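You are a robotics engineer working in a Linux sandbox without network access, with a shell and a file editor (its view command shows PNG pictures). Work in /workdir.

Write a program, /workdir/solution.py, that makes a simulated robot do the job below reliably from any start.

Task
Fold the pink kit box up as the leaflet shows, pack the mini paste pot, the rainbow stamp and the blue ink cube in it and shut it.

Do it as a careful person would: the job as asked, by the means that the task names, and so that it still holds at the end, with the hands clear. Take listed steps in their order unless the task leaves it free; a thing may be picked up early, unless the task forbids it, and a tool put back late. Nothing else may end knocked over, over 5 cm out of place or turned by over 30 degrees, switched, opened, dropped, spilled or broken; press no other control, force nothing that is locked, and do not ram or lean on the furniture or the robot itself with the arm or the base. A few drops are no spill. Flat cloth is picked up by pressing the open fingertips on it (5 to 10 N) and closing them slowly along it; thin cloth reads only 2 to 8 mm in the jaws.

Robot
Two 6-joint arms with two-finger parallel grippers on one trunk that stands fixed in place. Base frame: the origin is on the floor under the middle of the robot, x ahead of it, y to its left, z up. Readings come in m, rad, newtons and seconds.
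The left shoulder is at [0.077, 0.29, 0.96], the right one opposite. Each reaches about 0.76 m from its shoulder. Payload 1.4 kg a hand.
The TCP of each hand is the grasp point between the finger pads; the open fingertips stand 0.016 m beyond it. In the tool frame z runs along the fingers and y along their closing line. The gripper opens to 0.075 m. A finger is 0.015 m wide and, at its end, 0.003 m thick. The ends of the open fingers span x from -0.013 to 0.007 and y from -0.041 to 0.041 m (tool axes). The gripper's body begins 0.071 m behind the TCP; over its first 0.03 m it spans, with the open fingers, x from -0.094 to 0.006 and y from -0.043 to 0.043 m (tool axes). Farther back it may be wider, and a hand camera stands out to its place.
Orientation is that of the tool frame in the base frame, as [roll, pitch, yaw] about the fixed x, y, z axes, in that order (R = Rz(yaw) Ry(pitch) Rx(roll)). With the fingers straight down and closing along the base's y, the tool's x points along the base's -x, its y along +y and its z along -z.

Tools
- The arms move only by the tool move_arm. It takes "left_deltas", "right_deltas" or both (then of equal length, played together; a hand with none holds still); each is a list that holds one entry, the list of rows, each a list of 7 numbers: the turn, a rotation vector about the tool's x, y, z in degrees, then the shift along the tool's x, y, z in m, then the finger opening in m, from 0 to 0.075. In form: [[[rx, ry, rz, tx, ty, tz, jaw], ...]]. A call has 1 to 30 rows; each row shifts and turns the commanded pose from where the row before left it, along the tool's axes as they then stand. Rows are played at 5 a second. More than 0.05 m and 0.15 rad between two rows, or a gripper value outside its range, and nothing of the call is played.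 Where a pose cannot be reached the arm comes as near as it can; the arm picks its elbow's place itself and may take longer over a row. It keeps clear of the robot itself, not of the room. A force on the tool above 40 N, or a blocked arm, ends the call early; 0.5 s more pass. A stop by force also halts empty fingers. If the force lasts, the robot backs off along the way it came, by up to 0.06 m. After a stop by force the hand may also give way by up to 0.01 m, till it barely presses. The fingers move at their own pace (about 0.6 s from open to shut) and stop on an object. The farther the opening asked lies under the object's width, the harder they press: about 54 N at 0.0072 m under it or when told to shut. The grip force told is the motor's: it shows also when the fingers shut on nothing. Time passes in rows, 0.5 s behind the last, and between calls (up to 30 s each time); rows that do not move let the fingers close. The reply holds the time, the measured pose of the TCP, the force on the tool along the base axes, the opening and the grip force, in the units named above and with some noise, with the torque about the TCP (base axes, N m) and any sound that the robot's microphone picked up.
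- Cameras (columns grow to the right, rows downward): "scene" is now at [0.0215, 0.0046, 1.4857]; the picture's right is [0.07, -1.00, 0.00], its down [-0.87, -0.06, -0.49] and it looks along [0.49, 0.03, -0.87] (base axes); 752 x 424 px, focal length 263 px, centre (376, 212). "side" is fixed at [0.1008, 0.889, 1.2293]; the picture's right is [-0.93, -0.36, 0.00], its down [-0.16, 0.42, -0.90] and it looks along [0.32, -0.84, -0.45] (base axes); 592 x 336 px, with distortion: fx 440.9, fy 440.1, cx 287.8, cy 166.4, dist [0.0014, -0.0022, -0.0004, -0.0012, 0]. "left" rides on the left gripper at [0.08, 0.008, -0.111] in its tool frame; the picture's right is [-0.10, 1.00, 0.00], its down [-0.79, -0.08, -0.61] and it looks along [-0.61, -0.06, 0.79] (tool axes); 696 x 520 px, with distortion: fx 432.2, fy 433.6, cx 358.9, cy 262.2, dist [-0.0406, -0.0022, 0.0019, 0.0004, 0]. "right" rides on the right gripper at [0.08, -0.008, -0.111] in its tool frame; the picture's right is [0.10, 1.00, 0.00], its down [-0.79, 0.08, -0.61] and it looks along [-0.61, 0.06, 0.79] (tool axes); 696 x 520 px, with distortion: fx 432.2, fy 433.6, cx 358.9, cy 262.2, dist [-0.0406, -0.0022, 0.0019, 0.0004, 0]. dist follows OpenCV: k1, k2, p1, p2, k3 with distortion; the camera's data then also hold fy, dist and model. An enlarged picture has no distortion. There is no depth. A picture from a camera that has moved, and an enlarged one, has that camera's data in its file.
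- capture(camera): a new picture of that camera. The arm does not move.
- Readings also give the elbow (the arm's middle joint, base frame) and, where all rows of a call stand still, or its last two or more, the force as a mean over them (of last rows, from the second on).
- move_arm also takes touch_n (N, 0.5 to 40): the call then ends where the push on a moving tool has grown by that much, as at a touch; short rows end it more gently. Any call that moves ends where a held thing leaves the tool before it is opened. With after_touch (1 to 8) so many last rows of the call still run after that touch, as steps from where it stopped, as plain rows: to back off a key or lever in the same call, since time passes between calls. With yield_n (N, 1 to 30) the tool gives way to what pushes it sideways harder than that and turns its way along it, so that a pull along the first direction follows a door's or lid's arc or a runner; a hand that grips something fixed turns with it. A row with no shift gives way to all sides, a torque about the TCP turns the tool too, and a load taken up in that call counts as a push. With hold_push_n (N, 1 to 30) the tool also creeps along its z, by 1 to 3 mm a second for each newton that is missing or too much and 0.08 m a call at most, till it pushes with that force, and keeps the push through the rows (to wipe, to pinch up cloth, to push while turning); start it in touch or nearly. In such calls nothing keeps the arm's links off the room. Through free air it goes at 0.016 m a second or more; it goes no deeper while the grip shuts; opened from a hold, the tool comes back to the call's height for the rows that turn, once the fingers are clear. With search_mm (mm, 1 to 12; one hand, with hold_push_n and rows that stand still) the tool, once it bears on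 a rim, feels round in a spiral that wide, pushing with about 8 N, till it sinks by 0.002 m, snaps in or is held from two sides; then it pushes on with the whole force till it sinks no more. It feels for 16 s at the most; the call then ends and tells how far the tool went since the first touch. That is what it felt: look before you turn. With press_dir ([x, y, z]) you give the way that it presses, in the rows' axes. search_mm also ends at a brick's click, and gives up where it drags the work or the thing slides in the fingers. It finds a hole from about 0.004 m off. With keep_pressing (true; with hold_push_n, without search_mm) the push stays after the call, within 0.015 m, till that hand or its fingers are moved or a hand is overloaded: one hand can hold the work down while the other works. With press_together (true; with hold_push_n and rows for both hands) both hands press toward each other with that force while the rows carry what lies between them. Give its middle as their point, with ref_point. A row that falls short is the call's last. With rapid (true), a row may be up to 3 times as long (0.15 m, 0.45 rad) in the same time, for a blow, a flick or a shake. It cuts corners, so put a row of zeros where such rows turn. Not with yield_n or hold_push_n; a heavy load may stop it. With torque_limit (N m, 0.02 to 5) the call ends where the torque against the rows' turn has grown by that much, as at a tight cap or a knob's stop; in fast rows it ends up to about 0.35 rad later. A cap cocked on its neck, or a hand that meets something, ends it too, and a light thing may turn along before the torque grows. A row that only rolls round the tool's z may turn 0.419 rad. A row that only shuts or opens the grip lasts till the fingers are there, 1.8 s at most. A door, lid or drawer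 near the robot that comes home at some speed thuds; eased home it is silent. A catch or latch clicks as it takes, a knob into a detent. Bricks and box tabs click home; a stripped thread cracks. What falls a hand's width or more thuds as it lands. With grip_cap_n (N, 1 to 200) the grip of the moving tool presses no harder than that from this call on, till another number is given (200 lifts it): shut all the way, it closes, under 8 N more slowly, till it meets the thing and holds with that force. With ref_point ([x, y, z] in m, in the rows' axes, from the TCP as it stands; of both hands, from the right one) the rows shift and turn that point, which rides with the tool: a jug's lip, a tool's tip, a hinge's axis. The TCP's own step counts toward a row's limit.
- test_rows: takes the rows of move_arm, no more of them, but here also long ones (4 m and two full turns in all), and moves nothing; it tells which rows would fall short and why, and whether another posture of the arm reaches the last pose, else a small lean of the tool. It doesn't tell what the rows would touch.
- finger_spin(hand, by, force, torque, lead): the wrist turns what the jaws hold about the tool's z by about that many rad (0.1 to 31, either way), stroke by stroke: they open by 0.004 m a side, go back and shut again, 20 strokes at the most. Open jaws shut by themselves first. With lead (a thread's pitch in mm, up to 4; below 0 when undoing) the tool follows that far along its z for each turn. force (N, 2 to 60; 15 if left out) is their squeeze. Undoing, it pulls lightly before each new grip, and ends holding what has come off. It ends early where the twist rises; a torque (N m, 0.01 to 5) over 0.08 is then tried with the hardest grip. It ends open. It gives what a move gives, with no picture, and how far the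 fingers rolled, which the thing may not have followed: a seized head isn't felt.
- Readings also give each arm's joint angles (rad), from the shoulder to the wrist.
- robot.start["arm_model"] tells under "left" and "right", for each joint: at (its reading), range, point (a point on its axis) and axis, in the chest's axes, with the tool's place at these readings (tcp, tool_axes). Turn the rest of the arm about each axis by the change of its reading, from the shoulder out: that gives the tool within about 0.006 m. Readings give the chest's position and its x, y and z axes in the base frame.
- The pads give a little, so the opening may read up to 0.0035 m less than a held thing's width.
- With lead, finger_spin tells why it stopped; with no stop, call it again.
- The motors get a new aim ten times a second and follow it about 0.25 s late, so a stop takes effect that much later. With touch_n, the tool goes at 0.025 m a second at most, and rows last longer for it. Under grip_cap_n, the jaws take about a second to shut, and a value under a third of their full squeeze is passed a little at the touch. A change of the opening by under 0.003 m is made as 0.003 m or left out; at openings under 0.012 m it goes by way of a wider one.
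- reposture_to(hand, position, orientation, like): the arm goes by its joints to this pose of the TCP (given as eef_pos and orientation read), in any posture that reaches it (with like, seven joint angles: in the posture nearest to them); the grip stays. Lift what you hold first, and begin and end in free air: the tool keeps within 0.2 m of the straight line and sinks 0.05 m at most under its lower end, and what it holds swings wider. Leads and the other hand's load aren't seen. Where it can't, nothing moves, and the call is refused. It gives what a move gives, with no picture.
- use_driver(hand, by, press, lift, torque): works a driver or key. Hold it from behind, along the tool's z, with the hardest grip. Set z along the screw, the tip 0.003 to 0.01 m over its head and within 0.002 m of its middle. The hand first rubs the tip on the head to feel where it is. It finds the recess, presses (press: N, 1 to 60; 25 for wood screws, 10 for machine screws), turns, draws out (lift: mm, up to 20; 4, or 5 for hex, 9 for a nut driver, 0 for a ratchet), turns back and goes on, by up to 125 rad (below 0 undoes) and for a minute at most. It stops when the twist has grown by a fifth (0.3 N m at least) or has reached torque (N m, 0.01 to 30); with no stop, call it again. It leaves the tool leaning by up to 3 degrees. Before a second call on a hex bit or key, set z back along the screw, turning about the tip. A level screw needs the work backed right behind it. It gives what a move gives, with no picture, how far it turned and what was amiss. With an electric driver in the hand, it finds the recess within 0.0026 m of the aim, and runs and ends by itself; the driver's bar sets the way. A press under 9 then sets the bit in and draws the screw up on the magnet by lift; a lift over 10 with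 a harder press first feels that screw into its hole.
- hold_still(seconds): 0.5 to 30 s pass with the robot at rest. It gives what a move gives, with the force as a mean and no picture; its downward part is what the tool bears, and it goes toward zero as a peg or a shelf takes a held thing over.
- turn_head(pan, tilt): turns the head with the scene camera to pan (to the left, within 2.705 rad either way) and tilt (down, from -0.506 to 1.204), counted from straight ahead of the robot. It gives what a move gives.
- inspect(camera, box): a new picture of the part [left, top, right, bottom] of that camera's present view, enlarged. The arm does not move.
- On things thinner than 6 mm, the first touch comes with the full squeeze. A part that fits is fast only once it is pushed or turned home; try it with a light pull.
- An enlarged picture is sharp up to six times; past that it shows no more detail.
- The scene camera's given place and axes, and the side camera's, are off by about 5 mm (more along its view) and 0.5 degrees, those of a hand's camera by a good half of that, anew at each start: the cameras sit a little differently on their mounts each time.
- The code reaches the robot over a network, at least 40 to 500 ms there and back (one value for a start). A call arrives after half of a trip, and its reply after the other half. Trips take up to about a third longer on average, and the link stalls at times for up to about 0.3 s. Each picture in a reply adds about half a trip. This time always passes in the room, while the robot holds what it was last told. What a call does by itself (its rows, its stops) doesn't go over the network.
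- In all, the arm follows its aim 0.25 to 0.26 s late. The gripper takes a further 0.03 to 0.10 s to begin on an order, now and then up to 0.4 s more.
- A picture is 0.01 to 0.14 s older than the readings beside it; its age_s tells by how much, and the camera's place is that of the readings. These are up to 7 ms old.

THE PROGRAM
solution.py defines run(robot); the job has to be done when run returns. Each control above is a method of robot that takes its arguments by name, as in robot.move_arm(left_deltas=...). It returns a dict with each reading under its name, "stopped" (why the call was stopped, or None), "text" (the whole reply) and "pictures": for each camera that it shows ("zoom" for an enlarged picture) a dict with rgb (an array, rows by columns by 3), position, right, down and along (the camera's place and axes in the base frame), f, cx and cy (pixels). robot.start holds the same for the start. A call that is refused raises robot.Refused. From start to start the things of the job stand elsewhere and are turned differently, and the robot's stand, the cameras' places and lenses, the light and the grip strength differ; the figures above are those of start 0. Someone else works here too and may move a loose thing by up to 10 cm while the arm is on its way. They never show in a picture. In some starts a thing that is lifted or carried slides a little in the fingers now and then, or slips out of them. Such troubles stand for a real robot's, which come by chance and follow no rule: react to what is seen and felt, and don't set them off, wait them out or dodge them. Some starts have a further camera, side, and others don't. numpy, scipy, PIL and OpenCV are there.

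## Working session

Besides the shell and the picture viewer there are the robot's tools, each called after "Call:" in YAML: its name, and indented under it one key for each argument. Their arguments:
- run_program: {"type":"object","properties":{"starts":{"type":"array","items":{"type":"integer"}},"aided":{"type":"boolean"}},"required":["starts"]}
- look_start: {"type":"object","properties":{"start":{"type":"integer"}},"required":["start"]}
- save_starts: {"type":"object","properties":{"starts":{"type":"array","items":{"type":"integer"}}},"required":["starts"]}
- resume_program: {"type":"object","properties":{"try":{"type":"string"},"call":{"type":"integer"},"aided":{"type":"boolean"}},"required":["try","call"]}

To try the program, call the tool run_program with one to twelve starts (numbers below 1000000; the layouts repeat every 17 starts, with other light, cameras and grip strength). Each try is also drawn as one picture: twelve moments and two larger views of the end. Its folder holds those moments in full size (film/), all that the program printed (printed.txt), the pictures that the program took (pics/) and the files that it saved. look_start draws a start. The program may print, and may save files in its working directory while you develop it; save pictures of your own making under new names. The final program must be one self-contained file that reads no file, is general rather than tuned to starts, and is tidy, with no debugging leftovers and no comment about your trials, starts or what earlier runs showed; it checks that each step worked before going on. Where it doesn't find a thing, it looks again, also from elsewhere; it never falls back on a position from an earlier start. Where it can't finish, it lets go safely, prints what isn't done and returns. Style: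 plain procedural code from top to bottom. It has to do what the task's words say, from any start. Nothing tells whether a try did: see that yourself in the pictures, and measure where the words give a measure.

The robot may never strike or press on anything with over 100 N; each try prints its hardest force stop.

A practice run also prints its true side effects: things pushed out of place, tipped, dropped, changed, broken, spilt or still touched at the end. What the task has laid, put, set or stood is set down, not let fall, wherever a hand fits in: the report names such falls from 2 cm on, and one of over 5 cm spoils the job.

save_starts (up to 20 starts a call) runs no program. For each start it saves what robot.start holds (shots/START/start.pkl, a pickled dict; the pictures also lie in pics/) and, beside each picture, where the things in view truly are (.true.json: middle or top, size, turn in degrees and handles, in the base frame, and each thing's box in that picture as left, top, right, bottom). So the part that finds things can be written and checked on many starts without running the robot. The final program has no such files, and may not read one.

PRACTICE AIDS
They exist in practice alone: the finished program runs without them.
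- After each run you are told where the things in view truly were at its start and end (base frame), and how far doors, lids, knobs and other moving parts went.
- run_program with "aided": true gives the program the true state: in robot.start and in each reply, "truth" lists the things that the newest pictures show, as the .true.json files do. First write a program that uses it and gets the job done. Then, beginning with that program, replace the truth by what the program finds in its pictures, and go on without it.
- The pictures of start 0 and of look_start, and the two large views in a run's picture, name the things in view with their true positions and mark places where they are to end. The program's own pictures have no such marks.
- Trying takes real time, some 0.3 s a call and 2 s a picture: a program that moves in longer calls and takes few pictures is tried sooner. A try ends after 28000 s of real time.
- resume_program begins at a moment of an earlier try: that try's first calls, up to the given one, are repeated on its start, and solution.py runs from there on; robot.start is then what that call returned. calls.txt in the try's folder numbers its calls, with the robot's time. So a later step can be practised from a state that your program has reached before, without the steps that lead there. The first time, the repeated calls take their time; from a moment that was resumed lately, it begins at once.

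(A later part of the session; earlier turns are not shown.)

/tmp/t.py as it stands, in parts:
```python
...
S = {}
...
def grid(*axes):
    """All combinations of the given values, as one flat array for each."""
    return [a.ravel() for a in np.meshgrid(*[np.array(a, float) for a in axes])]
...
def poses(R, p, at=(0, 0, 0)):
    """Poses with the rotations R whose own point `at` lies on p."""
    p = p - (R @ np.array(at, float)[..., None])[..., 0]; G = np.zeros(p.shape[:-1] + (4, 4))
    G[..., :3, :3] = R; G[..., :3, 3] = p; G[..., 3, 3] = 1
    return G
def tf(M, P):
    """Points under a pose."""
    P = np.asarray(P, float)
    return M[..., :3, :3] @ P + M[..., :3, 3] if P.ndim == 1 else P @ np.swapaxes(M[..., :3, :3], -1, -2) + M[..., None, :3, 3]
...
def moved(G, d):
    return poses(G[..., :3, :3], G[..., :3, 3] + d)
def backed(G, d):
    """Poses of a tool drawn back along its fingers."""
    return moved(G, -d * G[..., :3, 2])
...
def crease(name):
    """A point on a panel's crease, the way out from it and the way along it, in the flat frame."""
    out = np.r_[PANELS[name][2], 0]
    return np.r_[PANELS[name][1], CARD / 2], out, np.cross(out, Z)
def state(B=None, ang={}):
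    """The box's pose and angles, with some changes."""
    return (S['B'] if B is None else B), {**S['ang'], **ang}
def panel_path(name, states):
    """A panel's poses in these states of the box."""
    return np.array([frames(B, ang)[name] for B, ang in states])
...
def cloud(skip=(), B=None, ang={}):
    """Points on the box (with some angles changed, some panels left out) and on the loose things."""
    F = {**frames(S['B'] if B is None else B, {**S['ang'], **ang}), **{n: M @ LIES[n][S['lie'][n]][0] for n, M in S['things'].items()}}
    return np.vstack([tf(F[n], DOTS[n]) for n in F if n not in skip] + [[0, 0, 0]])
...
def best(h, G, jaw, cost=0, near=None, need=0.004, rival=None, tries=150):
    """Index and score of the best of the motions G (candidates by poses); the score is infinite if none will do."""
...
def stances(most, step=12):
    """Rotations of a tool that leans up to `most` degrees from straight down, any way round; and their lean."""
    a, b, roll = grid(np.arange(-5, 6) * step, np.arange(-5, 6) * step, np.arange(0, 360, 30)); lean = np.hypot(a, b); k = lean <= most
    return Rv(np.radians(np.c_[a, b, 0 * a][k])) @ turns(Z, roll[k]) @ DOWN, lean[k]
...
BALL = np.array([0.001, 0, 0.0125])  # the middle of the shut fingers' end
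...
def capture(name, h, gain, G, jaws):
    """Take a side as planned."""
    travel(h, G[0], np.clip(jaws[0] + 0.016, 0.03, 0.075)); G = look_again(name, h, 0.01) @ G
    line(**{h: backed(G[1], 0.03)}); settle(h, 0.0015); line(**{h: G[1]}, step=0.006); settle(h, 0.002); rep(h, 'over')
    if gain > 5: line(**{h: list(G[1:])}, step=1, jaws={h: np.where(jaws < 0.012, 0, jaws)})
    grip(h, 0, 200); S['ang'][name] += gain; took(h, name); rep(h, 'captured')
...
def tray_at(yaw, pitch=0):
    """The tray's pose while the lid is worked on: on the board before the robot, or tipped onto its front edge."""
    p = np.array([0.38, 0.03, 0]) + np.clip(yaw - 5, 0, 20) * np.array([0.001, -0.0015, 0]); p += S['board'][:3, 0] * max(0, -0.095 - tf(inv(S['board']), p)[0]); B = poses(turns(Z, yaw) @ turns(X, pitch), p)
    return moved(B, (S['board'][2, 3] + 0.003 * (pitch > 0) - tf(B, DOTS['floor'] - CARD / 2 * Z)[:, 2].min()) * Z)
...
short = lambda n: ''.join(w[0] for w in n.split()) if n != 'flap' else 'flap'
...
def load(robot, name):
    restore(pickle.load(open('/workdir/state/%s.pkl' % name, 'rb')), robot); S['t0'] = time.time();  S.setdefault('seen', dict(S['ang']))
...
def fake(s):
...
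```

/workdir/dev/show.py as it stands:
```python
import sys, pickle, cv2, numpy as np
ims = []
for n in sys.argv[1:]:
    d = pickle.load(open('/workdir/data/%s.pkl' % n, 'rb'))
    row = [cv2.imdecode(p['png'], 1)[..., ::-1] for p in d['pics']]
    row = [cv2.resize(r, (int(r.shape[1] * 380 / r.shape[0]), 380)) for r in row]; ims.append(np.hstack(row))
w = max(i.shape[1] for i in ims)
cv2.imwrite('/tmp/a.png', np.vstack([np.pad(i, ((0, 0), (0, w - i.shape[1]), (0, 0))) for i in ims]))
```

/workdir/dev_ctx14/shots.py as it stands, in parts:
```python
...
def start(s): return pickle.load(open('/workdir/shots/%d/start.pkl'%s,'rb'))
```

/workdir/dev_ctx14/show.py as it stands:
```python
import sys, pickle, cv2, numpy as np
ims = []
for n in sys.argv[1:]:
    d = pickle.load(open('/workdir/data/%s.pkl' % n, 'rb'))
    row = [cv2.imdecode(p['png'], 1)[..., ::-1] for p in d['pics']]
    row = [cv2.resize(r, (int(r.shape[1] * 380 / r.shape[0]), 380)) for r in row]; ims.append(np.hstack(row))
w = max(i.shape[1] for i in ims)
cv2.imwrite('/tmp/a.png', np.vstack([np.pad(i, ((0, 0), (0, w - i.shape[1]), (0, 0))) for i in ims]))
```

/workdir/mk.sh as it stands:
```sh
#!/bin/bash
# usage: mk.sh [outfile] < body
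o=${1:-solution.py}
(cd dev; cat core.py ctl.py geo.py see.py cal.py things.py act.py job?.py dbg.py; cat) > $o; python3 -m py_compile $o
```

View /tmp/a.png

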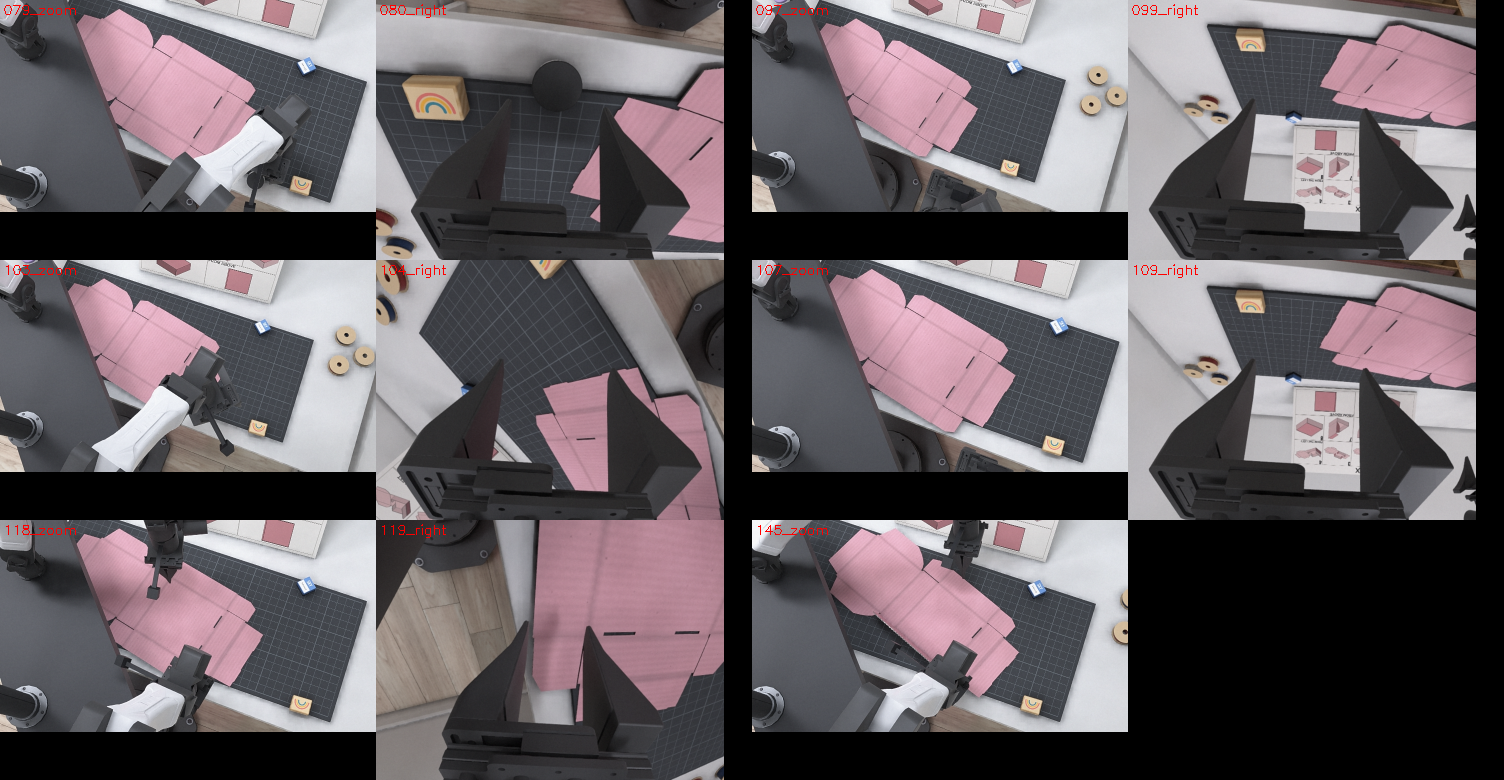

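```bash
cd /workdir; tail -3 data/log_m7.txt | cut -c1-200; grep -h -B3 "has slipped out of the fingers" data/log_*.txt | grep -E "STOP|grip" | cut -c1-90; cat dev/see.py
```

```text
LOOK 676 lr  B 5/0.1>6/0.0 [4, 4, 0][0, 0, 0] llw 96>85(93) BAD
Trouble: could not shut the lid
ensure
STOP 645 stopped in row 6 (right hand): the held thing left the tool; the commanded pose i
STOP 582 stopped in row 6 (right hand): the held thing left the tool; the commanded pose i
# ---- seeing the box ---------------------------------------------------------------------
HINGES = list(PANELS)[1:]
STEP = 7
def border(name):
    """Points along a panel's free edges and its own crease, and the way out from each."""
    c = np.array(PANELS[name][3]); P, out = [], []
    for a, b in zip(c, np.roll(c, 1, 0)):
        t = np.arange(0.003, np.linalg.norm(b - a) - 0.002, 0.005); d = unit(b - a); n = np.array([d[1], -d[0]])
        P += list(a + t[:, None] * d); out += [n * np.sign(n @ (a - c.mean(0)))] * len(t)
    children = [np.float32(panel[3]) for panel in PANELS.values() if panel[0] == name]
    k = [all(cv2.pointPolygonTest(child, tuple(p), True) < -0.001 for child in children) for p in P]; P, out = np.array(P)[k], np.array(out)[k]
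    P[:, 1] -= 0.002 * (P[:, 1] < -0.191) * (np.abs(np.abs(P[:, 0]) - 0.0452) < 0.017)
    return np.c_[P, np.full(len(P), CARD / 2)], np.c_[out, np.zeros(len(P))]
BORDERS = {name: border(name) for name in HINGES}
CORNERS = {name: np.array([(*c, CARD / 2) for c in panel[3]]) for name, panel in PANELS.items()}
def pixels(v, P):
    """Where points in a camera's frame show in its picture."""
    return P[..., :2] / np.maximum(P[..., 2:], 0.02) * v['f'] + v['centre']
def sample(image, uv):
    """A picture's values at many places; zero outside it."""
    n = uv[..., 0].size; flat = np.zeros((n // 1024 * 1024 + 1024, 2), np.float32); flat[:n] = uv.reshape(-1, 2)
    return cv2.remap(image, flat.reshape(-1, 1024, 2), None, cv2.INTER_LINEAR).reshape(len(flat), -1)[:n].reshape(uv.shape[:-1] + image.shape[2:])
def robot_hides(M, rays):
    """Which rays of the camera at M may meet a hand, an arm or the beam."""
    rays = rays @ M[:3, :3].T; hands = [(inv(here(h)), gap(h)) for h in H]
    balls = np.vstack([swept(h, here(h), 0)[-13:] for h in H]); t = np.full(len(rays), 0.04); hit = np.zeros(len(rays), bool); live = np.arange(len(rays))
    for _ in range(24):
        P = M[:3, 3] + t[live, None] * rays[live]; beam = np.linalg.norm(np.maximum(0, [P[:, 0] - 0.15, P[:, 2] - 0.85, 0.8 - P[:, 2]]), axis=0)
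        d = np.minimum.reduce([hand_distance(tf(G, P), jaw) for G, jaw in hands] + [(cdist(P, balls[:, :3]) - balls[:, 3]).min(1) - 0.004, beam - 0.008])
        met = d < 0.001 + 0.005 * t[live]; hit[live[met]] = True; t[live] += d; live = live[~met & (P[:, 2] > 0.72)]
    return hit
def prepare(camera, picture, M):
    """A picture without distortion, taken from the pose M, with maps of what is pink, of its edges, and of what may be hidden."""
    f = picture['f']; K = np.array([[f, 0, picture['cx']], [0, picture.get('fy', f), picture['cy']], [0, 0, 1.]]); plain = K.copy(); plain[1, 1] = f
    raw = cv2.GaussianBlur(np.float32(cv2.undistort(picture['rgb'], K, np.array(picture.get('dist', [0.] * 5)), None, plain)), (0, 0), 0.8)
    rgb = raw * S['balance'][camera]; r, g, b = np.moveaxis(rgb, -1, 0); tint = (r + b) / 2 - g; pink = np.uint8((tint > 0.085 * g + 4) & (r > b + 2) & (b > g) & (r > 62))
    height, width = g.shape; u, w = np.meshgrid(np.arange(STEP // 2, width, STEP), np.arange(STEP // 2, height, STEP))
    rays = unit(np.stack([u - K[0, 2], w - K[1, 2], f + 0 * u], -1).reshape(-1, 3)); hidden = robot_hides(M, rays)
    shown = lambda: cv2.erode(cv2.resize(1 - np.float32(hidden.reshape(u.shape)), None, None, STEP, STEP, cv2.INTER_NEAREST), np.ones((7, 7)), borderValue=0); clear = shown()
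    for thing in S['things'].values(): hidden |= np.linalg.norm(np.cross(rays, tf(inv(M) @ thing, [0, 0, 0.012])), axis=1) < 0.031
    down = rays @ M[:3, :3].T; reach = (M[2, 3] - S['board'][2, 3]) / np.maximum(1e-3, -down[:, 2]); ground = tf(inv(S['board']), M[:3, 3] + reach[:, None] * down)
    inset = (BOARD - np.abs(ground[:, :2])).min(1); counts = (ground[:, 0] < 0.19) & (np.abs(ground[:, 1]) < 0.42); within = ~hidden & (inset > 0.04)
    washed = (raw[..., 0] > 245) & (raw[..., 2] > 215) & (pink == 0); glare = washed[w, u].ravel()
    # in an overexposed picture the card is as white as the table, and is known by lying over the dark board
    if camera in H and (glare & within).sum() > 40 + 0.2 * within.sum(): S['dazzled'].add(camera)
    if camera in S['dazzled']:
        tint = tint + 40 * np.clip((raw[..., 0] - 150) / 100, 0, 1); pink |= washed; counts &= ~glare | (inset > 0.01)
    inner = cv2.erode(cv2.morphologyEx(pink, cv2.MORPH_CLOSE, np.ones((7, 7))), np.ones((5, 5))); slope = lambda image: [cv2.Sobel(image, cv2.CV_32F, *d) / 8 for d in ((1, 0), (0, 1))]
    seen = pink[w, u].ravel() > 0; near = cv2.dilate(pink, np.ones((5, 5))); area = (np.minimum(reach, np.linalg.norm(M[:3, 3] - S['B'][:3, 3]) + 0.05) * 1000 * STEP / f) ** 2
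    return dict(M=M, f=f, centre=K[:2, 2], rgb=rgb, camera=camera, clear=clear, free=shown(), rays=np.float32(rays), pink=pink,
                bare=g[w, u].ravel()[~seen & ~hidden & (inset > 0)], worth=np.float32(area * np.where(seen, counts, -0.7 * ~hidden)),
                slopes=np.dstack([s * near / 6 for s in slope(tint)] + [s * inner / 0.04 for s in slope(np.log(g + 10))]))
def first_hit(F, P):
    """How many times as far as the points P the first panel lies on their rays; the panels' poses F and the points are in the camera's frame."""
    out = np.float32(99); P = np.float32(np.swapaxes(P, -1, -2))
    for name, M in F.items():
        V = tf(M, CORNERS[name]); sides = np.cross(V, np.roll(V, 1, -2)); sides *= np.sign(dot(sides, V.mean(-2, keepdims=True)))
        d = np.float32(np.concatenate([sides, (M[..., :3, 2] / (dot(M[..., :3, 2], V[..., 0, :]) + 1e-9))[..., None, :]], -2)) @ P
        out = np.where(d[..., :-1, :].min(-2) > 0, np.minimum(out, 1 / np.maximum(1e-6, d[..., -1, :])), out)
    return out
def edges(v, F, names, offsets):
    """For the borders of these panels: where they show, the way across, whether they stand free and in sight, and how much of an edge lies at each offset."""
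    shape = np.broadcast_shapes(*[F[n].shape for n in names]); M = np.stack([np.broadcast_to(F[n], shape) for n in names], -3)
    M = M[..., np.repeat(range(len(names)), [len(BORDERS[n][0]) for n in names]), :3, :]; P, out = (np.vstack([BORDERS[n][i] for n in names]) for i in (0, 1))
    P, out, up = np.einsum('...ij,...j', M[..., :3], P) + M[..., 3], np.einsum('...ij,...j', M[..., :3], out), M[..., 2]
    across = unit(np.cross(np.cross(out, up), P)); across *= np.sign(dot(across, out)); n = unit(across[..., :2])
    uv = pixels(v, P + across * np.abs(dot(across, up)) * CARD / 2); beyond = first_hit(F, P + 0.0025 * across)
    shown = ((beyond - 1) * P[..., 2] > 0.008) & (sample(v['free'], uv) > 0.5) & (P[..., 2] > 0.05)
    g = sample(v['slopes'], uv[..., None, :] + n[..., None, :] * offsets[:, None]); g = g[..., 0::2] * n[..., None, :1] + g[..., 1::2] * n[..., None, 1:]
    return uv, n, shown, np.where(beyond[..., None] > 9, -g[..., 0], np.abs(g[..., 1])), beyond > 9
def agreement(views, B, ang, names=()):
    """How well states of the box explain the pictures, in square millimetres: by what is pink, and by the edges of the named panels."""
    total = 0; offsets = np.arange(-4.5, 5, 1.5)
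    for v in views:
        F = frames(inv(v['M']) @ B, ang); total = total + (first_hit(F, v['rays']) < 9) @ v['worth']
        if names:
            _, _, shown, strength, _ = edges(v, F, names, offsets)
            total = total + 20 * (shown * ((np.minimum(1, strength) * np.exp(-offsets ** 2 / 40)).max(-1) - 0.4)).sum(-1)
    return total
def slide_to_fit(views, B, ang, most):
    """The place on the table where the box covers the pink best."""
    x, y, yaw = grid(*[[0, -1, 1]] * 3)
    for step in 0.002 * 2 ** np.arange(int(np.log2(most / 0.002)), -1, -1):
        for _ in range(8):
            C = poses(turns(Z, 300 * step * yaw) @ B[:3, :3], B[:3, 3] + step * np.c_[x, y, 0 * x]); i = (agreement(views, C, ang) - 15 * (x * x + y * y + yaw * yaw)).argmax(); B = C[i]
            if i == 0: break
    return B
def below(name):
    """A panel and all that hang on it."""
    return [name] + [n for child, panel in PANELS.items() if panel[0] == name for n in below(child)]
GROUPS = [(['back wall', 'lid'], 10), (['left side'], 4), (['right side'], 4), (['front wall', 'wall top', 'inner wall'], 18)] + [([n], 4) for n in HINGES if 'ear' in n or 'wing' in n or n == 'flap']
LEAST = {'back wall': -30, 'flap': -80}
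MOST = {n: 100 if 'ear' in n else 95 for n in HINGES if n not in ('wall top', 'inner wall')}  # card springs back to no more than this
def scan_hinges(views, B, ang, expected, spread):
    """Try each hinge that has been bent over its whole range; an angle far from the expected one needs good evidence."""
    ang = dict(ang)
    for group, step in GROUPS:
        loose = max(spread[n] for n in group)
        if loose == 0 or loose < 5 and max(ang[n] for n in group) < 6: continue
        for axes in (lambda n: np.arange(LEAST.get(n, 0), 109 if len(group) > 1 else 100, step), lambda n: ang[n] + np.arange(-2, 3) * step / 3)[:len(group)]:
            C = {n: np.r_[ang[n], expected[n], c] for n, c in zip(group, grid(*map(axes, group)))}
            doubt = sum(np.minimum(0.4 * (C[n] - expected[n]) ** 2, 120 + 2 * np.abs(C[n] - expected[n])) for n in group) * (1 if loose > 5 else 4)
            i = (agreement(views, B, {**ang, **C}, below(group[0])) - doubt).argmax(); ang.update({n: C[n][i] for n in group})
    return ang
def fit_edges(views, B, ang, spread, reaches, pivot=(0, 0, 0)):
    """Fit the box's pose and angles, and each camera's pose, to the edges found within `reaches` pixels of where they should be.
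    spread: how far the pose (about the box's point `pivot`), the angles and each camera may be off. The cameras' poses are changed in the views."""
    n = 6 + len(HINGES); spread = np.maximum(1e-7, spread); home = [v['M'] for v in views]; x = np.zeros(n + 6 * len(views))
    unpack = lambda x: (B @ poses(Rv(x[..., :3]), x[..., 3:6] + pivot, pivot), {**ang, **{k: ang[k] + np.degrees(x[..., 6 + j]) for j, k in enumerate(HINGES)}})
    for reach in reaches:
        offsets = np.arange(-reach - 1, reach + 1.1, 0.5); J, off, sure = [], [], []
        for i, v in enumerate(views):
            own = np.r_[0:n, n + 6 * i:n + 6 * i + 6]; xs = x[own] + np.vstack([np.zeros(n + 6), 1e-5 * np.eye(n + 6)]); C, a = unpack(xs)
            F = frames(inv(home[i] @ nudge(xs[:, n:])) @ C, a); _, across, shown, g, outer = edges(v, {k: M[0] for k, M in F.items()}, HINGES, offsets)
            uv = pixels(v, np.concatenate([tf(F[k], BORDERS[k][0]) for k in HINGES], 1))
            peak = (g[:, 2:-2] >= g[:, 1:-3]) & (g[:, 2:-2] >= g[:, 3:-1]); j = (peak * g[:, 2:-2] * np.exp(-(offsets[2:-2] / reach) ** 2)).argmax(1)
            top = np.take_along_axis(g, j[:, None] + np.arange(5), 1); k = shown & (top[:, 2] > 0.45) & peak.any(1); w = np.maximum(1e-6, top - 0.5 * top[:, 2:3])
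            rows = np.zeros((k.sum(), len(x))); rows[:, own] = ((uv[1:] - uv[0]) * across).sum(-1).T[k] / 1e-5
            J.append(rows); off.append((offsets[j + 2] + w @ np.arange(-1, 1.1, 0.5) / w.sum(1))[k]); sure.append((np.minimum(1, top[:, 2]) ** 2 * np.where(outer, 1, 0.3))[k])
        J, off, sure = np.vstack(J), np.concatenate(off), np.concatenate(sure); d = 0 * x; scale = max(0.6, reach / 4)
        for _ in range(6):
            w = sure / (1 + ((off - J @ d) / scale) ** 2) ** 2 / scale ** 2; A = J.T @ (J * w[:, None]) + np.diag(spread ** -2)
            d = np.linalg.solve(A, J.T @ (w * off) - x / spread ** 2)
        x = x + d
    for i, v in enumerate(views): v['M'] = home[i] @ nudge(x[n + 6 * i:])
    C, a = unpack(x)
    return C, {k: float(a[k]) for k in a}, inv(A), off - J @ d
def camera_pose(picture):
    return poses(Rv(rv(np.array([picture['right'], picture['down'], picture['along']]).T)), np.array(picture['position']))
def white_balance(rgb):
    """Gains that make the table and the walls grey."""
    p = rgb.reshape(-1, 3).astype(np.float32); p = p[(p.min(1) > 110) & (p.max(1) < 250) & (np.ptp(p, axis=1) < 0.17 * p[:, 1])]
    return np.median(p[:, 1:2] / p, 0) if len(p) > 100 else np.ones(3, np.float32)
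def eye(h):
    """The true pose of a hand's camera."""
    return here(h) @ S['arm'][h]['mount'] @ nudge(S['arm'][h]['error'][12:])
def hand_view(h):
    return prepare(h, call('capture', camera=h)['pictures'][h], eye(h))
def scene_view(P):
    """An enlarged picture of the part of the scene that holds the points P."""
    p = S['scene']; size = np.array(p['rgb'].shape[1::-1]); uv = pixels(dict(f=p['f'], centre=[p['cx'], p['cy']]), tf(inv(camera_pose(p)), P))
    low, high = uv.min(0) - 12, uv.max(0) + 12; half = np.clip(((high - low) / size).max(), 1 / 6, 1) * size / 2; middle = np.clip((low + high) / 2, half, size - half)
    p = call('inspect', camera='scene', box=[int(v) for v in (*(middle - half), *(middle + half))])['pictures']['zoom']
    return prepare('scene', p, S['scene fix'] @ camera_pose(p))
def fit_box(views):
    """Measure the box's pose and the angles of its hinges; those that have been worked on since they were last seen may be anywhere."""
    B, ang = S['B'], S['ang']; homes = [v['M'] for v in views]; cameras = np.concatenate([np.repeat([0.005, 0.0012] if v['camera'] in H else [0.0005, 0.0004], 3) for v in views])
    spread = {n: 0 if S['locked'] and n in FRONT + SIDES else 8 if S['seen'].get(n) != ang[n] else 2 * (ang[n] != 0) for n in HINGES}; spread['wall top'] = min(3, spread['wall top'])
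    pushed = any(a['push'].any() for a in S['arm'].values()); pivot = np.zeros(3)
    if S['held'] and not pushed:
        h = next(iter(S['held'])); B = here(h) @ inv(aim(h)) @ B; pivot = tf(inv(B), here(h)[:3, 3]); pose = [0.04, 0.04, 0.05, 0.002, 0.002, 0.001]
    elif pushed and lifted(): pose = [0.04, 0.04, 0.05, 0.006, 0.006, 0.004]
    else: pose = [0, 0, 0.05, 0.006, 0.006, 0]; B = lying()
    if not (pushed or S['held']):
        B = slide_to_fit(views, B, ang, 0.016)
        if explained(views, B, ang) < 0.75: B = search_box(views, B, 0.12, 40)
    for reaches in ((8, 4), (4, 2)):
        ang = scan_hinges(views, B, ang, S['ang'], spread)
        for v, M in zip(views, homes): v['M'] = M
        B, new, cov, _ = fit_edges(views, B, ang, np.r_[pose, np.radians(list(spread.values())), cameras], reaches, pivot)
        sure = dict(zip(HINGES, np.degrees(np.sqrt(np.diag(cov)[6:])))); ang.update({n: min(new[n], MOST.get(n, 180)) for n in HINGES if spread[n] and sure[n] < 4})
    S['B'], S['ang'], S['seen'] = B, ang, {n: ang[n] for n in HINGES if sure[n] < 2.5}
def unsure(*names):
    """Note that these hinges may have been moved."""
    for name in names: S['seen'].pop(name, None)
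```

```bash
cd /workdir; ls state | grep "^m7" ; ls data | grep "^m7_06"; cat > /tmp/b.txt <<'E'
if __name__ == '__main__':
    import glob
    for f in sorted(glob.glob('/workdir/data/m7_067*.pkl')):
        d = pickle.load(open(f, 'rb')); print(f, {short(k): round(v) for k, v in d['prior']['ang'].items()}, {short(k): round(v) for k, v in d['ang'].items()})
E
./mk.sh /tmp/t.py < /tmp/b.txt; python3 /tmp/t.py; grep -h "OK shut" data/log_*.txt | cut -c1-120; python3 dev/show.py m7_0667
```

```text
m7_180.pkl
m7_206.pkl
m7_233.pkl
m7_259.pkl
m7_288.pkl
m7_316.pkl
m7_377.pkl
m7_397.pkl
m7_439.pkl
m7_481.pkl
m7_520.pkl
m7_557.pkl
m7_616.pkl
m7_63.pkl
m7_0601.pkl
m7_0616.pkl
m7_0620.pkl
m7_0629.pkl
m7_0641.pkl
m7_0645.pkl
m7_0667.pkl
m7_0670.pkl
m7_0673.pkl
m7_0676.pkl
/workdir/data/m7_0670.pkl {'f': 0, 'fw': 90, 'wt': 90, 'iw': 90, 'bw': 82, 'l': 95, 'flap': 88, 'ls': 90, 'lfe': 90, 'lbe': 87, 'llw': 88, 'rs': 90, 'rfe': 90, 'rbe': 98, 'rlw': 92} {'fw': 90, 'wt': 85, 'iw': 94, 'l': 94, 'flap': 86, 'ls': 90, 'lfe': 90, 'llw': 93, 'rfe': 90}
/workdir/data/m7_0673.pkl {'f': 0, 'fw': 90, 'wt': 90, 'iw': 90, 'bw': 82, 'l': 95, 'flap': 88, 'ls': 90, 'lfe': 90, 'lbe': 82, 'llw': 96, 'rs': 90, 'rfe': 90, 'rbe': 86, 'rlw': 92} {'fw': 90, 'wt': 85, 'iw': 94, 'l': 94, 'flap': 86, 'ls': 90, 'lfe': 90, 'llw': 93, 'rfe': 90}
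/workdir/data/m7_0676.pkl {'f': 0, 'fw': 90, 'wt': 90, 'iw': 90, 'bw': 82, 'l': 95, 'flap': 88, 'ls': 90, 'lfe': 90, 'lbe': 81, 'llw': 96, 'rs': 90, 'rfe': 90, 'rbe': 85, 'rlw': 92} {'fw': 90, 'wt': 85, 'iw': 94, 'l': 94, 'flap': 86, 'ls': 90, 'lfe': 90, 'llw': 93, 'rfe': 90}
OK shut the lid 668 fw=90 wt=90 iw=90 bw=86 l=94 flap=88 ls=90 lfe=90 lbe=85 llw=92 rs=90 rfe=90 rbe=85 rlw=95 921s
OK shut the lid 625 fw=90 wt=90 iw=90 bw=88 l=92 flap=86 ls=90 lfe=90 lbe=90 llw=92 rs=90 rfe=90 rbe=96 rlw=98 1230s
OK shut the lid 638 fw=90 wt=90 iw=90 bw=88 l=91 flap=86 ls=90 lfe=90 lbe=83 llw=92 rs=90 rfe=90 rbe=99 rlw=91 1251s
OK shut the lid 654 fw=90 wt=90 iw=90 bw=87 l=92 flap=86 ls=90 lfe=90 lbe=86 llw=100 rs=90 rfe=90 rbe=87 rlw=96 1301s
OK shut the lid 616 fw=90 wt=90 iw=90 bw=86 l=93 flap=88 ls=90 lfe=90 lbe=100 llw=93 rs=90 rfe=90 rbe=99 rlw=96 1384s
OK shut the lid 636 fw=90 wt=90 iw=90 bw=88 l=91 flap=86 ls=90 lfe=90 lbe=84 llw=93 rs=90 rfe=90 rbe=84 rlw=94 1317s
OK shut the lid 641 fw=90 wt=90 iw=90 bw=82 l=95 flap=92 ls=90 lfe=90 lbe=86 llw=95 rs=90 rfe=90 rbe=97 rlw=94 1328s
OK shut the lid 651 fw=90 wt=90 iw=90 bw=88 l=91 flap=95 ls=90 lfe=90 lbe=83 llw=84 rs=90 rfe=90 rbe=89 rlw=86 1427s
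OK shut the lid 742 fw=90 wt=90 iw=90 bw=87 l=91 flap=90 ls=90 lfe=90 lbe=80 llw=83 rs=90 rfe=90 rbe=96 rlw=95 1558s
OK shut the lid 663 fw=90 wt=90 iw=90 bw=87 l=92 flap=69 ls=90 lfe=90 lbe=80 llw=95 rs=90 rfe=90 rbe=84 rlw=95 1529s
OK shut the lid 700 fw=90 wt=90 iw=90 bw=86 l=93 flap=88 ls=90 lfe=90 lbe=96 llw=88 rs=90 rfe=90 rbe=100 rlw=95 1445s
OK shut the lid 613 fw=90 wt=90 iw=90 bw=86 l=92 flap=88 ls=90 lfe=90 lbe=80 llw=83 rs=90 rfe=90 rbe=81 rlw=95 1441s
OK shut the lid 755 fw=90 wt=90 iw=90 bw=86 l=92 flap=88 ls=90 lfe=90 lbe=83 llw=84 rs=90 rfe=90 rbe=100 rlw=95 1494s
OK shut the lid 743 fw=90 wt=90 iw=90 bw=87 l=92 flap=72 ls=90 lfe=90 lbe=87 llw=85 rs=90 rfe=90 rbe=97 rlw=95 339s
OK shut the lid 731 fw=90 wt=90 iw=90 bw=87 l=92 flap=61 ls=90 lfe=90 lbe=86 llw=84 rs=90 rfe=90 rbe=94 rlw=88 1453s
OK shut the lid 661 fw=90 wt=90 iw=90 bw=92 l=88 flap=78 ls=90 lfe=90 lbe=80 llw=83 rs=90 rfe=90 rbe=89 rlw=95 1662s
OK shut the lid 722 fw=90 wt=90 iw=90 bw=88 l=90 flap=92 ls=90 lfe=90 lbe=81 llw=95 rs=90 rfe=90 rbe=99 rlw=95 516s
OK shut the lid 716 fw=90 wt=90 iw=90 bw=88 l=89 flap=88 ls=90 lfe=90 lbe=85 llw=84 rs=90 rfe=90 rbe=97 rlw=95 504s
OK shut the lid 629 fw=90 wt=90 iw=90 bw=87 l=91 flap=92 ls=90 lfe=90 lbe=79 llw=95 rs=90 rfe=90 rbe=96 rlw=87 1313s
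OK shut the lid 676 fw=90 wt=90 iw=90 bw=87 l=92 flap=92 ls=90 lfe=90 lbe=79 llw=95 rs=90 rfe=90 rbe=99 rlw=93 1475s
OK shut the lid 677 fw=90 wt=90 iw=90 bw=87 l=92 flap=88 ls=90 lfe=90 lbe=80 llw=95 rs=90 rfe=90 rbe=95 rlw=88 1302s
OK shut the lid 653 fw=90 wt=90 iw=90 bw=87 l=92 flap=88 ls=90 lfe=90 lbe=83 llw=94 rs=90 rfe=90 rbe=99 rlw=95 1335s
OK shut the lid 634 fw=90 wt=90 iw=90 bw=88 l=94 flap=95 ls=90 lfe=90 lbe=81 llw=88 rs=90 rfe=90 rbe=99 rlw=89 1435s
OK shut the lid 650 fw=90 wt=90 iw=90 bw=86 l=92 flap=88 ls=90 lfe=90 lbe=88 llw=95 rs=90 rfe=90 rbe=93 rlw=93 1578s
```

View /tmp/a.png

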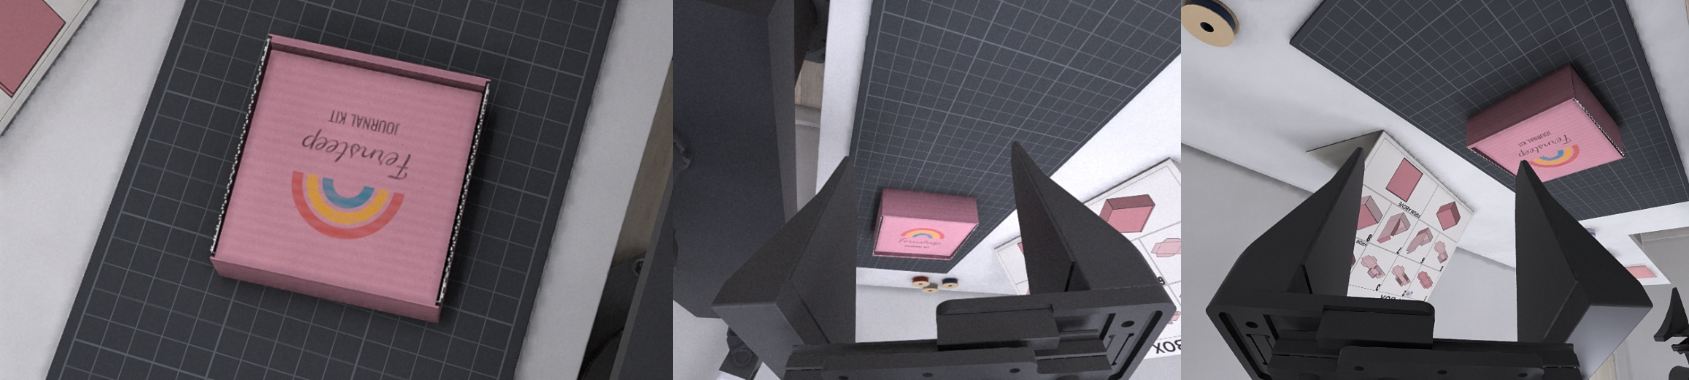

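```bash
cd /workdir/dev; cat things.py | sed -n 60,117p; cat all.txt
```

```text
    """How much a picture counts for things at the poses C."""
    return 1 if v['camera'] == 'scene' else np.minimum(1.5, 0.25 / np.linalg.norm(v['M'][:3, 3] - C[:, :3, 3], axis=1))
def sharpen(C, name, lie, v, maps):
    """A thing's pose as a camera close by has it, with the distance taken from its size."""
    ray = unit(tf(C, 0.015 * Z) - v['M'][:3, 3]); aside = unit(np.cross(ray, Z)); axes = np.array([5 * ray, aside, np.cross(ray, aside)]); home = C[2, 3]
    if likeness(C[None], name, lie, v, *maps) < 0.3: return C
    for step in (0.0006, 0.0003):
        x = np.c_[tuple(grid(*[np.arange(-3, 4) * step] + [np.arange(-2, 3) * step] * 2, [0] if is_round(name, lie) else [-1, 0, 1]))]
        C = moved(C @ poses(turns(Z, 1.5 * x[:, 3]), np.zeros((1, 3))), x[:, :3] @ axes)
        C = C[(likeness(C, name, lie, v, *maps, 0.0007) + likeness(C, name, lie, v, *maps) - ((C[:, 2, 3] - home) / 0.015) ** 2).argmax()]
    return C
def matching(C, name, lie, views, maps):
    """How well a thing at the places C agrees with all the pictures."""
    return sum(piecemeal(likeness, C, name, lie, view, *m) * nearness(view, C) for view, m in zip(views, maps))
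def likeliest(name, lie, views, maps):
    """Score and place of the best match for a thing that lies so: round where it was, or all over the board if it is missing."""
    was = S['things'].get(name); plain = is_round(name, lie); step = 0.004 if plain else 0.007
    x = np.c_[tuple(grid(np.arange(-0.19, 0.28, step), np.arange(-0.49, 0.45, step), [0] if plain else range(0, 180 if (name, lie) == (STAMP, 0) else 360, 30)))]
    if name not in S['missing']: x = x[np.linalg.norm(x[:, :2] - tf(inv(S['board']), was[:3, 3])[:2], axis=1) < 0.125]
    for keep, step in ((25, 0.0015 if plain else 0.003), (3, 0.0015), (1, 0.0007), (1, 0)):
        C = resting(*x.T); score = matching(C, name, lie, views, maps) - 3 * np.maximum(0, -0.03 - on_board(C[:, :3, 3]))
        if was is not None and lie == S['lie'][name]: score += 0.2 * np.exp(-np.sum((C[:, :3, 3] - was[:3, 3]) ** 2, 1) / 0.015 ** 2)
        x = (x[np.argsort(-score)[:keep], None] + np.c_[tuple(grid(*[[0, -step, step]] * 2, [0] if plain else np.arange(-3, 4) * 2000 * step))]).reshape(-1, 3)
    return score.max(), lie, C[score.argmax()]
def find_thing(name, views, maps):
    """Look for a thing, which may lie any way up once it has been lost; says whether it was seen. It has to show well in a new place, and its old one must not be hidden."""
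    was = S['things'].get(name); lies = range(len(LIES[name]) if name in S['lost'] else 1)
    score, lie, C = max([likeliest(name, lie, views, maps) for lie in lies], key=lambda match: match[0]); stayed = was is not None and apart(C, was)[0] < 0.012
    S['dbg'] = score, C, lie
    if score < (0.45 if stayed else 0.7 - 0.05 * min(4, S['again']) * (name in S['missing'])): return False
    if not stayed and name not in S['missing'] and score < 1 and matching(was[None], name, S['lie'][name], views, maps) > -0.1: return False
    for view, m in zip(views, maps):
        if nearness(view, C[None]) > 1.1: C = sharpen(C, name, lie, view, m)
    S['dbg'] = score, C, lie
    C = C @ poses(turns(Z, np.arange(0, 360, 1 if is_round(name, lie) else 180 if lie == 0 else 360)), np.zeros((1, 3)))
    S['things'][name] = C[0 if was is None else (C[:, :3, 0] @ was[:3, 0]).argmax()]; S['lie'][name] = lie; S['missing'].discard(name)
    return True
def lose(name):
    """Note that a thing is no longer where it was thought to be."""
    S['missing'].add(name); S['lost'].add(name)
def search_box(views, B, far, turn):
    """The place, within `far` and `turn` degrees of B, where the box covers the pink best."""
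    yaws = np.arange(-turn, turn + 1, 10); x, y = grid(*[np.arange(-far, far + 0.001, 0.02)] * 2); P = cloud(SIZES, np.eye(4))[:-1:5]
    C = poses(turns(Z, yaws)[:, None] @ B[:3, :3], B[:3, 3] + np.c_[x, y, 0 * x])
    score = sum(read_map(v, log_colours(v)[..., 3] * (2.2 * np.float32(v['pink']) - 0.7), tf(C, P)).sum(-1) for v in views)
    tries = np.array([B] + [slide_to_fit(views, C[i, score[i].argmax()], S['ang'], 0.008) for i in np.argsort(-score.max(1))[:5]])
    return tries[agreement(views, tries, S['ang']).argmax()]
def explained(views, B, ang):
    """The share of the pink in the pictures that the box accounts for."""
    return agreement(views, B, ang) / (1 + sum(np.maximum(0, v['worth']).sum() for v in views))
def look(*hands):
    """Measure the box and the loose things with the scene camera and these hands' cameras; gives the things that were seen."""
    whole = tf(S['board'], np.c_[tuple(grid([-0.2, 0.2], [-0.42, 0.2], [0]))]) if S['missing'] else np.zeros((0, 3))
    views = [scene_view(np.vstack([cloud()[:-1], whole]))] + [hand_view(h) for h in hands]; fit_box(views)
    maps = [thing_maps(v) for v in views]
    for h, (name, held) in list(S['held'].items()):
        if not S['arm'][h]['push'].any() and (np.array(apart(panel(name) @ held, here(h))) > [0.006, 4]).any(): took(h, name)
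    return [name for name in SIZES if find_thing(name, views, maps)]
def mark(w): print('+',end='')
for s in eval(sys.argv[1]):
    fake(s); S['verbose']=len(sys.argv)>2; t=time.time(); print('--',s,end=' '); S['tries']=2
    try: rest('left'); rest('right'); do_job(steps())
    except Trouble as e: print('TROUBLE',e)
    print('%.0fs'%(time.time()-t), S['rows'])
```

```bash
cd /workdir; cat > /tmp/b.txt <<'E'
def poke_motions2(states, depth, most=61, ss=(-0.02, 0, 0.02), step=12):
    at, out, axis = crease('lid'); F = panel_path('lid', states); n = F[:, :3, 2]; R, lean = stances(most, step); s, k = grid(ss, range(len(R))); k = k.astype(int); R, lean = R[k], lean[k]
    P = tf(F, (at + depth[:, None] * out + s[:, None, None] * axis)[:, :, None])[:, :, 0]; facing = R[:, :, 2] @ n.T; off = 0.0043 + 0.03 * np.maximum(0, 0.3 - facing)
    cost = lean / 60 + 8 * np.abs(s) + 3 * np.maximum(0, 0.7 - facing[:, -1]) + 6 * np.maximum(0, -0.1 - facing[:, 0]) + 2 * np.abs(R[:, :, 0] @ S['B'][:3, 1])
    return poses(R[:, None], P - off[..., None] * n, BALL), cost, n, R, lean, s, facing
def plan(d0=0.142, some=(0, 3, 6, 10, 12, 18), **kw):
    at = lambda back, lid: state(ang={'back wall': back, 'lid': lid}); b, l = S['ang']['back wall'], S['ang']['lid']; some = list(some)
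    states = [at(b + (90 - b) * t, l + (24 - l) * t) for t in np.linspace(0, 1, 7)] + [at(90, t) for t in (30, 36, 42, 48, 55, 62, 67, 72, 76, 80, 85, 90)]
    G, cost, n, R, lean, s, facing = poke_motions2(states, np.interp(range(len(states)), [6, 12], [d0, 0.115]), **kw); start = backed(moved(G[:, :1], -0.012 * n[0]), 0.05)
    i, score = best('left', np.concatenate([start, G[:, some]], 1), 0, cost, [cloud()] + [cloud(['lid'], *states[j]) for j in some], 0.001, [])
    return '%.1f(c%.1f l%.0f s%.0f f%.2f)' % (score, cost[i], lean[i], 100 * s[i], facing[i, 0]) if score < 99 else 'inf'
if __name__ == '__main__':
  for name in ('m2_598', 'm7_616'):
    fake(name); B = S['B']
    for b, l in ((23, 5), (21, -1), (18, -4), (30, 10)):
        S['ang'].update({'back wall': b, 'lid': l}); S['B'] = B
        print(name, b, l, plan(), '| d155', plan(0.153), '| s', plan(ss=(-0.05, -0.025, 0, 0.025, 0.05)), '| 75', plan(most=76, step=15), '| rise only', plan(some=(0, 3, 6)))
        out = []
        for yaw in (-10, -3, 5, 12, 20):
            S['B'] = tray_at(yaw); out.append('%d: %s' % (yaw, plan()))
        print('     ', *out)
E
./mk.sh /tmp/t.py < /tmp/b.txt; OMP_NUM_THREADS=1 python3 /tmp/t.py; grep -h "^shut the lid left" data/log_*.txt | awk '{print $5}' | tr '\n' ' '
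```

```text
m2_598 23 5 3.9(c3.3 l51 s-2 f-0.28) | d155 3.7(c3.0 l43 s2 f-0.44) | s 4.0(c3.2 l34 s0 f-0.53) | 75 3.3(c2.7 l42 s0 f-0.41) | rise only 3.9(c3.3 l51 s-2 f-0.28)
      -10: inf -3: inf 5: 4.0(c3.3 l51 s-2 f-0.28) 12: 3.3(c2.7 l51 s0 f-0.25) 20: 2.4(c2.0 l54 s-2 f-0.15)
m2_598 21 -1 inf | d155 4.5(c3.9 l34 s-2 f-0.63) | s 6.3(c4.7 l51 s-5 f-0.39) | 75 6.2(c4.7 l54 s-2 f-0.38) | rise only inf
      -10: inf -3: inf 5: inf 12: 5.1(c4.2 l51 s-2 f-0.37) 20: 4.4(c3.6 l38 s-2 f-0.53)
m2_598 18 -4 inf | d155 inf | s inf | 75 inf | rise only inf
      -10: inf -3: inf 5: inf 12: inf 20: 5.4(c4.4 l51 s2 f-0.44)
m2_598 30 10 1.9(c1.4 l43 s-2 f-0.17) | d155 1.9(c1.3 l51 s0 f-0.10) | s 1.9(c1.3 l51 s0 f-0.10) | 75 2.2(c1.6 l42 s0 f-0.23) | rise only 1.9(c1.4 l43 s-2 f-0.17)
      -10: 3.3(c2.4 l51 s-2 f-0.20) -3: 2.2(c1.8 l51 s0 f-0.15) 5: 1.9(c1.4 l43 s-2 f-0.17) 12: 1.8(c1.1 l43 s0 f-0.15) 20: 1.4(c1.3 l43 s0 f-0.13)
m7_616 23 5 2.1(c1.7 l49 s0 f-0.22) | d155 2.3(c1.7 l49 s0 f-0.22) | s 2.1(c1.7 l49 s0 f-0.22) | 75 2.3(c1.9 l47 s0 f-0.26) | rise only 2.1(c1.7 l49 s0 f-0.22)
      -10: 2.5(c2.4 l49 s0 f-0.25) -3: 2.2(c2.0 l49 s0 f-0.23) 5: 2.1(c1.7 l49 s0 f-0.22) 12: 2.3(c2.1 l54 s0 f-0.16) 20: 1.9(c1.8 l54 s0 f-0.15)
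m7_616 21 -1 3.0(c2.5 l49 s0 f-0.35) | d155 3.2(c2.5 l49 s0 f-0.35) | s 3.0(c2.5 l49 s0 f-0.35) | 75 2.7(c2.1 l62 s0 f-0.15) | rise only 3.0(c2.5 l49 s0 f-0.35)
      -10: 3.4(c3.1 l49 s0 f-0.37) -3: 3.1(c2.8 l49 s0 f-0.36) 5: 3.0(c2.5 l49 s0 f-0.35) 12: 3.1(c2.9 l54 s0 f-0.29) 20: 2.8(c2.6 l49 s0 f-0.35)
m7_616 18 -4 3.6(c3.1 l49 s0 f-0.45) | d155 3.8(c3.1 l49 s0 f-0.45) | s 3.6(c3.1 l49 s0 f-0.45) | 75 3.4(c2.7 l62 s0 f-0.25) | rise only 3.6(c3.1 l49 s0 f-0.45)
      -10: 4.1(c3.7 l49 s0 f-0.46) -3: 3.7(c3.4 l49 s0 f-0.45) 5: 3.6(c3.1 l49 s0 f-0.45) 12: 3.8(c3.5 l49 s0 f-0.45) 20: 3.5(c3.2 l49 s0 f-0.45)
m7_616 30 10 1.4(c1.0 l49 s0 f-0.02) | d155 1.6(c1.0 l49 s0 f-0.02) | s 1.4(c1.0 l49 s0 f-0.02) | 75 1.3(c0.9 l47 s0 f-0.06) | rise only 1.4(c1.0 l49 s0 f-0.02)
      -10: 1.6(c1.5 l49 s0 f-0.05) -3: 1.4(c1.2 l49 s0 f-0.03) 5: 1.4(c1.0 l49 s0 f-0.02) 12: 1.7(c1.4 l49 s0 f-0.01) 20: 1.3(c1.1 l48 s2 f-0.06)
2.08 0.58 2.00 3.25 2.81 2.79 2.17 2.01 2.16 3.08 2.39 2.13 3.44 2.17 2.03 2.00 2.03 2.18 2.01 2.09 4.46 3.16 2.06 3.29 1.93 3.16 3.86 2.03 0.74 0.82 0.68 
```

```bash
cd /workdir; cat > solution.py <<'E'
def run(robot):
    print(robot.start['text'][:1500])
    for c in ('right', 'scene'): robot.capture(camera=c)
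    robot.inspect(camera='scene', box=[300, 120, 460, 210])
E
```

```text
(no output)
```

Call:
resume_program:
  try: "073_start3067"
  call: 375

```text
start 3067: the program ran to its end; ended at 803 s after 3 calls; force stops 1, the hardest at 116 N; side effects: kit box is still touched; kit box left side is still touched; picture: runs/075_start3067/film.png
truly, at the start (base frame, m): pink kit box middle [0.363, 0.152, 0.739], turned -4.0 degrees; mini paste pot middle [0.282, -0.278, 0.752], turned -75.0 degrees; pink kit box inside top [0.363, 0.153, 0.74], turned -4.0 degrees; rainbow stamp middle [0.345, -0.205, 0.749], turned 107.0 degrees; blue ink cube middle [0.22, -0.165, 0.745], turned -40.0 degrees; pink kit box left front ear middle [0.249, 0.048, 0.739], turned to -0.0 degrees (shut 90.0, open 0.0); pink kit box inner wall middle [0.352, -0.015, 0.739], turned to 0.0 degrees (shut 90.0, open 0.0); pink kit box front wall middle [0.356, 0.042, 0.739], turned to -0.0 degrees (shut 90.0, open 0.0); pink kit box left side middle [0.257, 0.16, 0.739], turned to -0.0 degrees (shut 90.0, open 0.0); pink kit box wall top middle [0.354, 0.013, 0.739], turned to 0.0 degrees (shut 90.0, open 0.0); black project board middle [0.385, 0.106, 0.734], turned -89.0 degrees; red ribbon reel middle [0.5, -0.37, 0.739], turned -90.0 degrees; pink kit box right front ear middle [0.462, 0.033, 0.739], turned to -0.0 degrees (shut 90.0, open 0.0); pink kit box left back ear middle [0.265, 0.269, 0.739], turned to 0.0 degrees (shut 90.0, open 0.0); pink kit box right side middle [0.47, 0.145, 0.739], turned to -0.0 degrees (shut 90.0, open 0.0); pink kit box back wall middle [0.371, 0.263, 0.739], turned to -0.0 degrees (shut 90.0, open 0.0)
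truly, at the end (base frame, m): pink kit box middle [0.379, 0.057, 0.739], turned 26.0 degrees; mini paste pot middle [0.282, -0.278, 0.752], turned -75.0 degrees; pink kit box inside top [0.378, 0.058, 0.74], turned 26.0 degrees; rainbow stamp middle [0.345, -0.205, 0.749], turned 107.0 degrees; blue ink cube middle [0.22, -0.165, 0.745], turned -40.0 degrees; pink kit box inner wall middle [0.414, -0.014, 0.765], turned to 87.2 degrees (shut 90.0, open 0.0); pink kit box left front ear middle [0.369, -0.04, 0.765], turned to 89.6 degrees (shut 90.0, open 0.0); pink kit box left back ear middle [0.294, 0.108, 0.765], turned to 87.4 degrees (shut 90.0, open 0.0); pink kit box front wall middle [0.417, -0.019, 0.765], turned to 89.5 degrees (shut 90.0, open 0.0); pink kit box wall top middle [0.416, -0.017, 0.791], turned to 92.0 degrees (shut 90.0, open 0.0); pink kit box left side middle [0.306, 0.021, 0.765], turned to 89.4 degrees (shut 90.0, open 0.0); pink kit box right front ear middle [0.462, 0.007, 0.765], turned to 89.6 degrees (shut 90.0, open 0.0); pink kit box back wall middle [0.329, 0.156, 0.739], turned to 0.0 degrees (shut 90.0, open 0.0); black project board middle [0.385, 0.106, 0.734], turned -89.0 degrees; pink kit box right side middle [0.451, 0.094, 0.765], turned to 89.5 degrees (shut 90.0, open 0.0); pink kit box right back ear middle [0.389, 0.157, 0.765], turned to 85.1 degrees (shut 90.0, open 0.0)
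truly, parts that move: pink kit box left front ear turns from 90 (shut) to 0 (open) degrees: -0 at the start, -6.5 to 160.1 on the way, 89.6 at the end; pink kit box inner wall turns from 90 (shut) to 0 (open) degrees: 0 at the start, 0 to 105.8 on the way, 87.2 at the end; pink kit box front wall turns from 90 (shut) to 0 (open) degrees: -0 at the start, -0.1 to 90.8 on the way, 89.5 at the end; pink kit box left side turns from 90 (shut) to 0 (open) degrees: -0 at the start, -4.7 to 143.7 on the way, 89.4 at the end; pink kit box wall top turns from 90 (shut) to 0 (open) degrees: 0 at the start, 0 to 92 on the way, 92 at the end; pink kit box right front ear turns from 90 (shut) to 0 (open) degrees: -0 at the start, -6.5 to 148.6 on the way, 89.6 at the end; pink kit box left back ear turns from 90 (shut) to 0 (open) degrees: 0 at the start, -6.8 to 150.5 on the way, 87.4 at the end; pink kit box right side turns from 90 (shut) to 0 (open) degrees: -0 at the start, -0 to 143.7 on the way, 89.5 at the end
time_s: 802.0
left_eef_pos: [0.2803, 0.0766, 0.7699]
left_orientation: [3.138, 0.326, 2.025]
left_force: [0.3, -1.3, 0.2]
left_moment: [0.09, 0.02, 0.04]
left_finger_gap: 0.0011
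left_finger_force: 51.1
left_joint angles: [0.782, 0.38, 0.0, 2.306, 0.145, 1.468, -0.318]
left_elbow: [0.1442, 0.217, 1.2049]
right_eef_pos: [0.3861, -0.014, 0.7578]
right_orientation: [-3.119, 0.038, -2.658]
right_force: [1.0, 2.0, 0.4]
right_moment: [0.0, 0.0, -0.03]
right_finger_gap: 0.0
right_finger_force: 37.9
right_joint angles: [0.709, 0.984, 0.0, 1.262, 0.862, 1.6, 0.225]
right_elbow: [0.2419, -0.1439, 1.106]
right joints allow a turn about the tool's z of: [1.745, -0.524]
chest position: [-0.0001, -0.0002, 0.96]
chest axes: [[1.0, 0.0, 0.0], [0.0, 1.0, 0.0], [0.0, 0.0, 1.0]]
heard: click, click
stops so far: 1, the hardest at 116 N
stopped in row 4 (right hand): the force on the tool passed its limit at 116 N (the readings are from after the stop); the commanded pose is now the measured one
```

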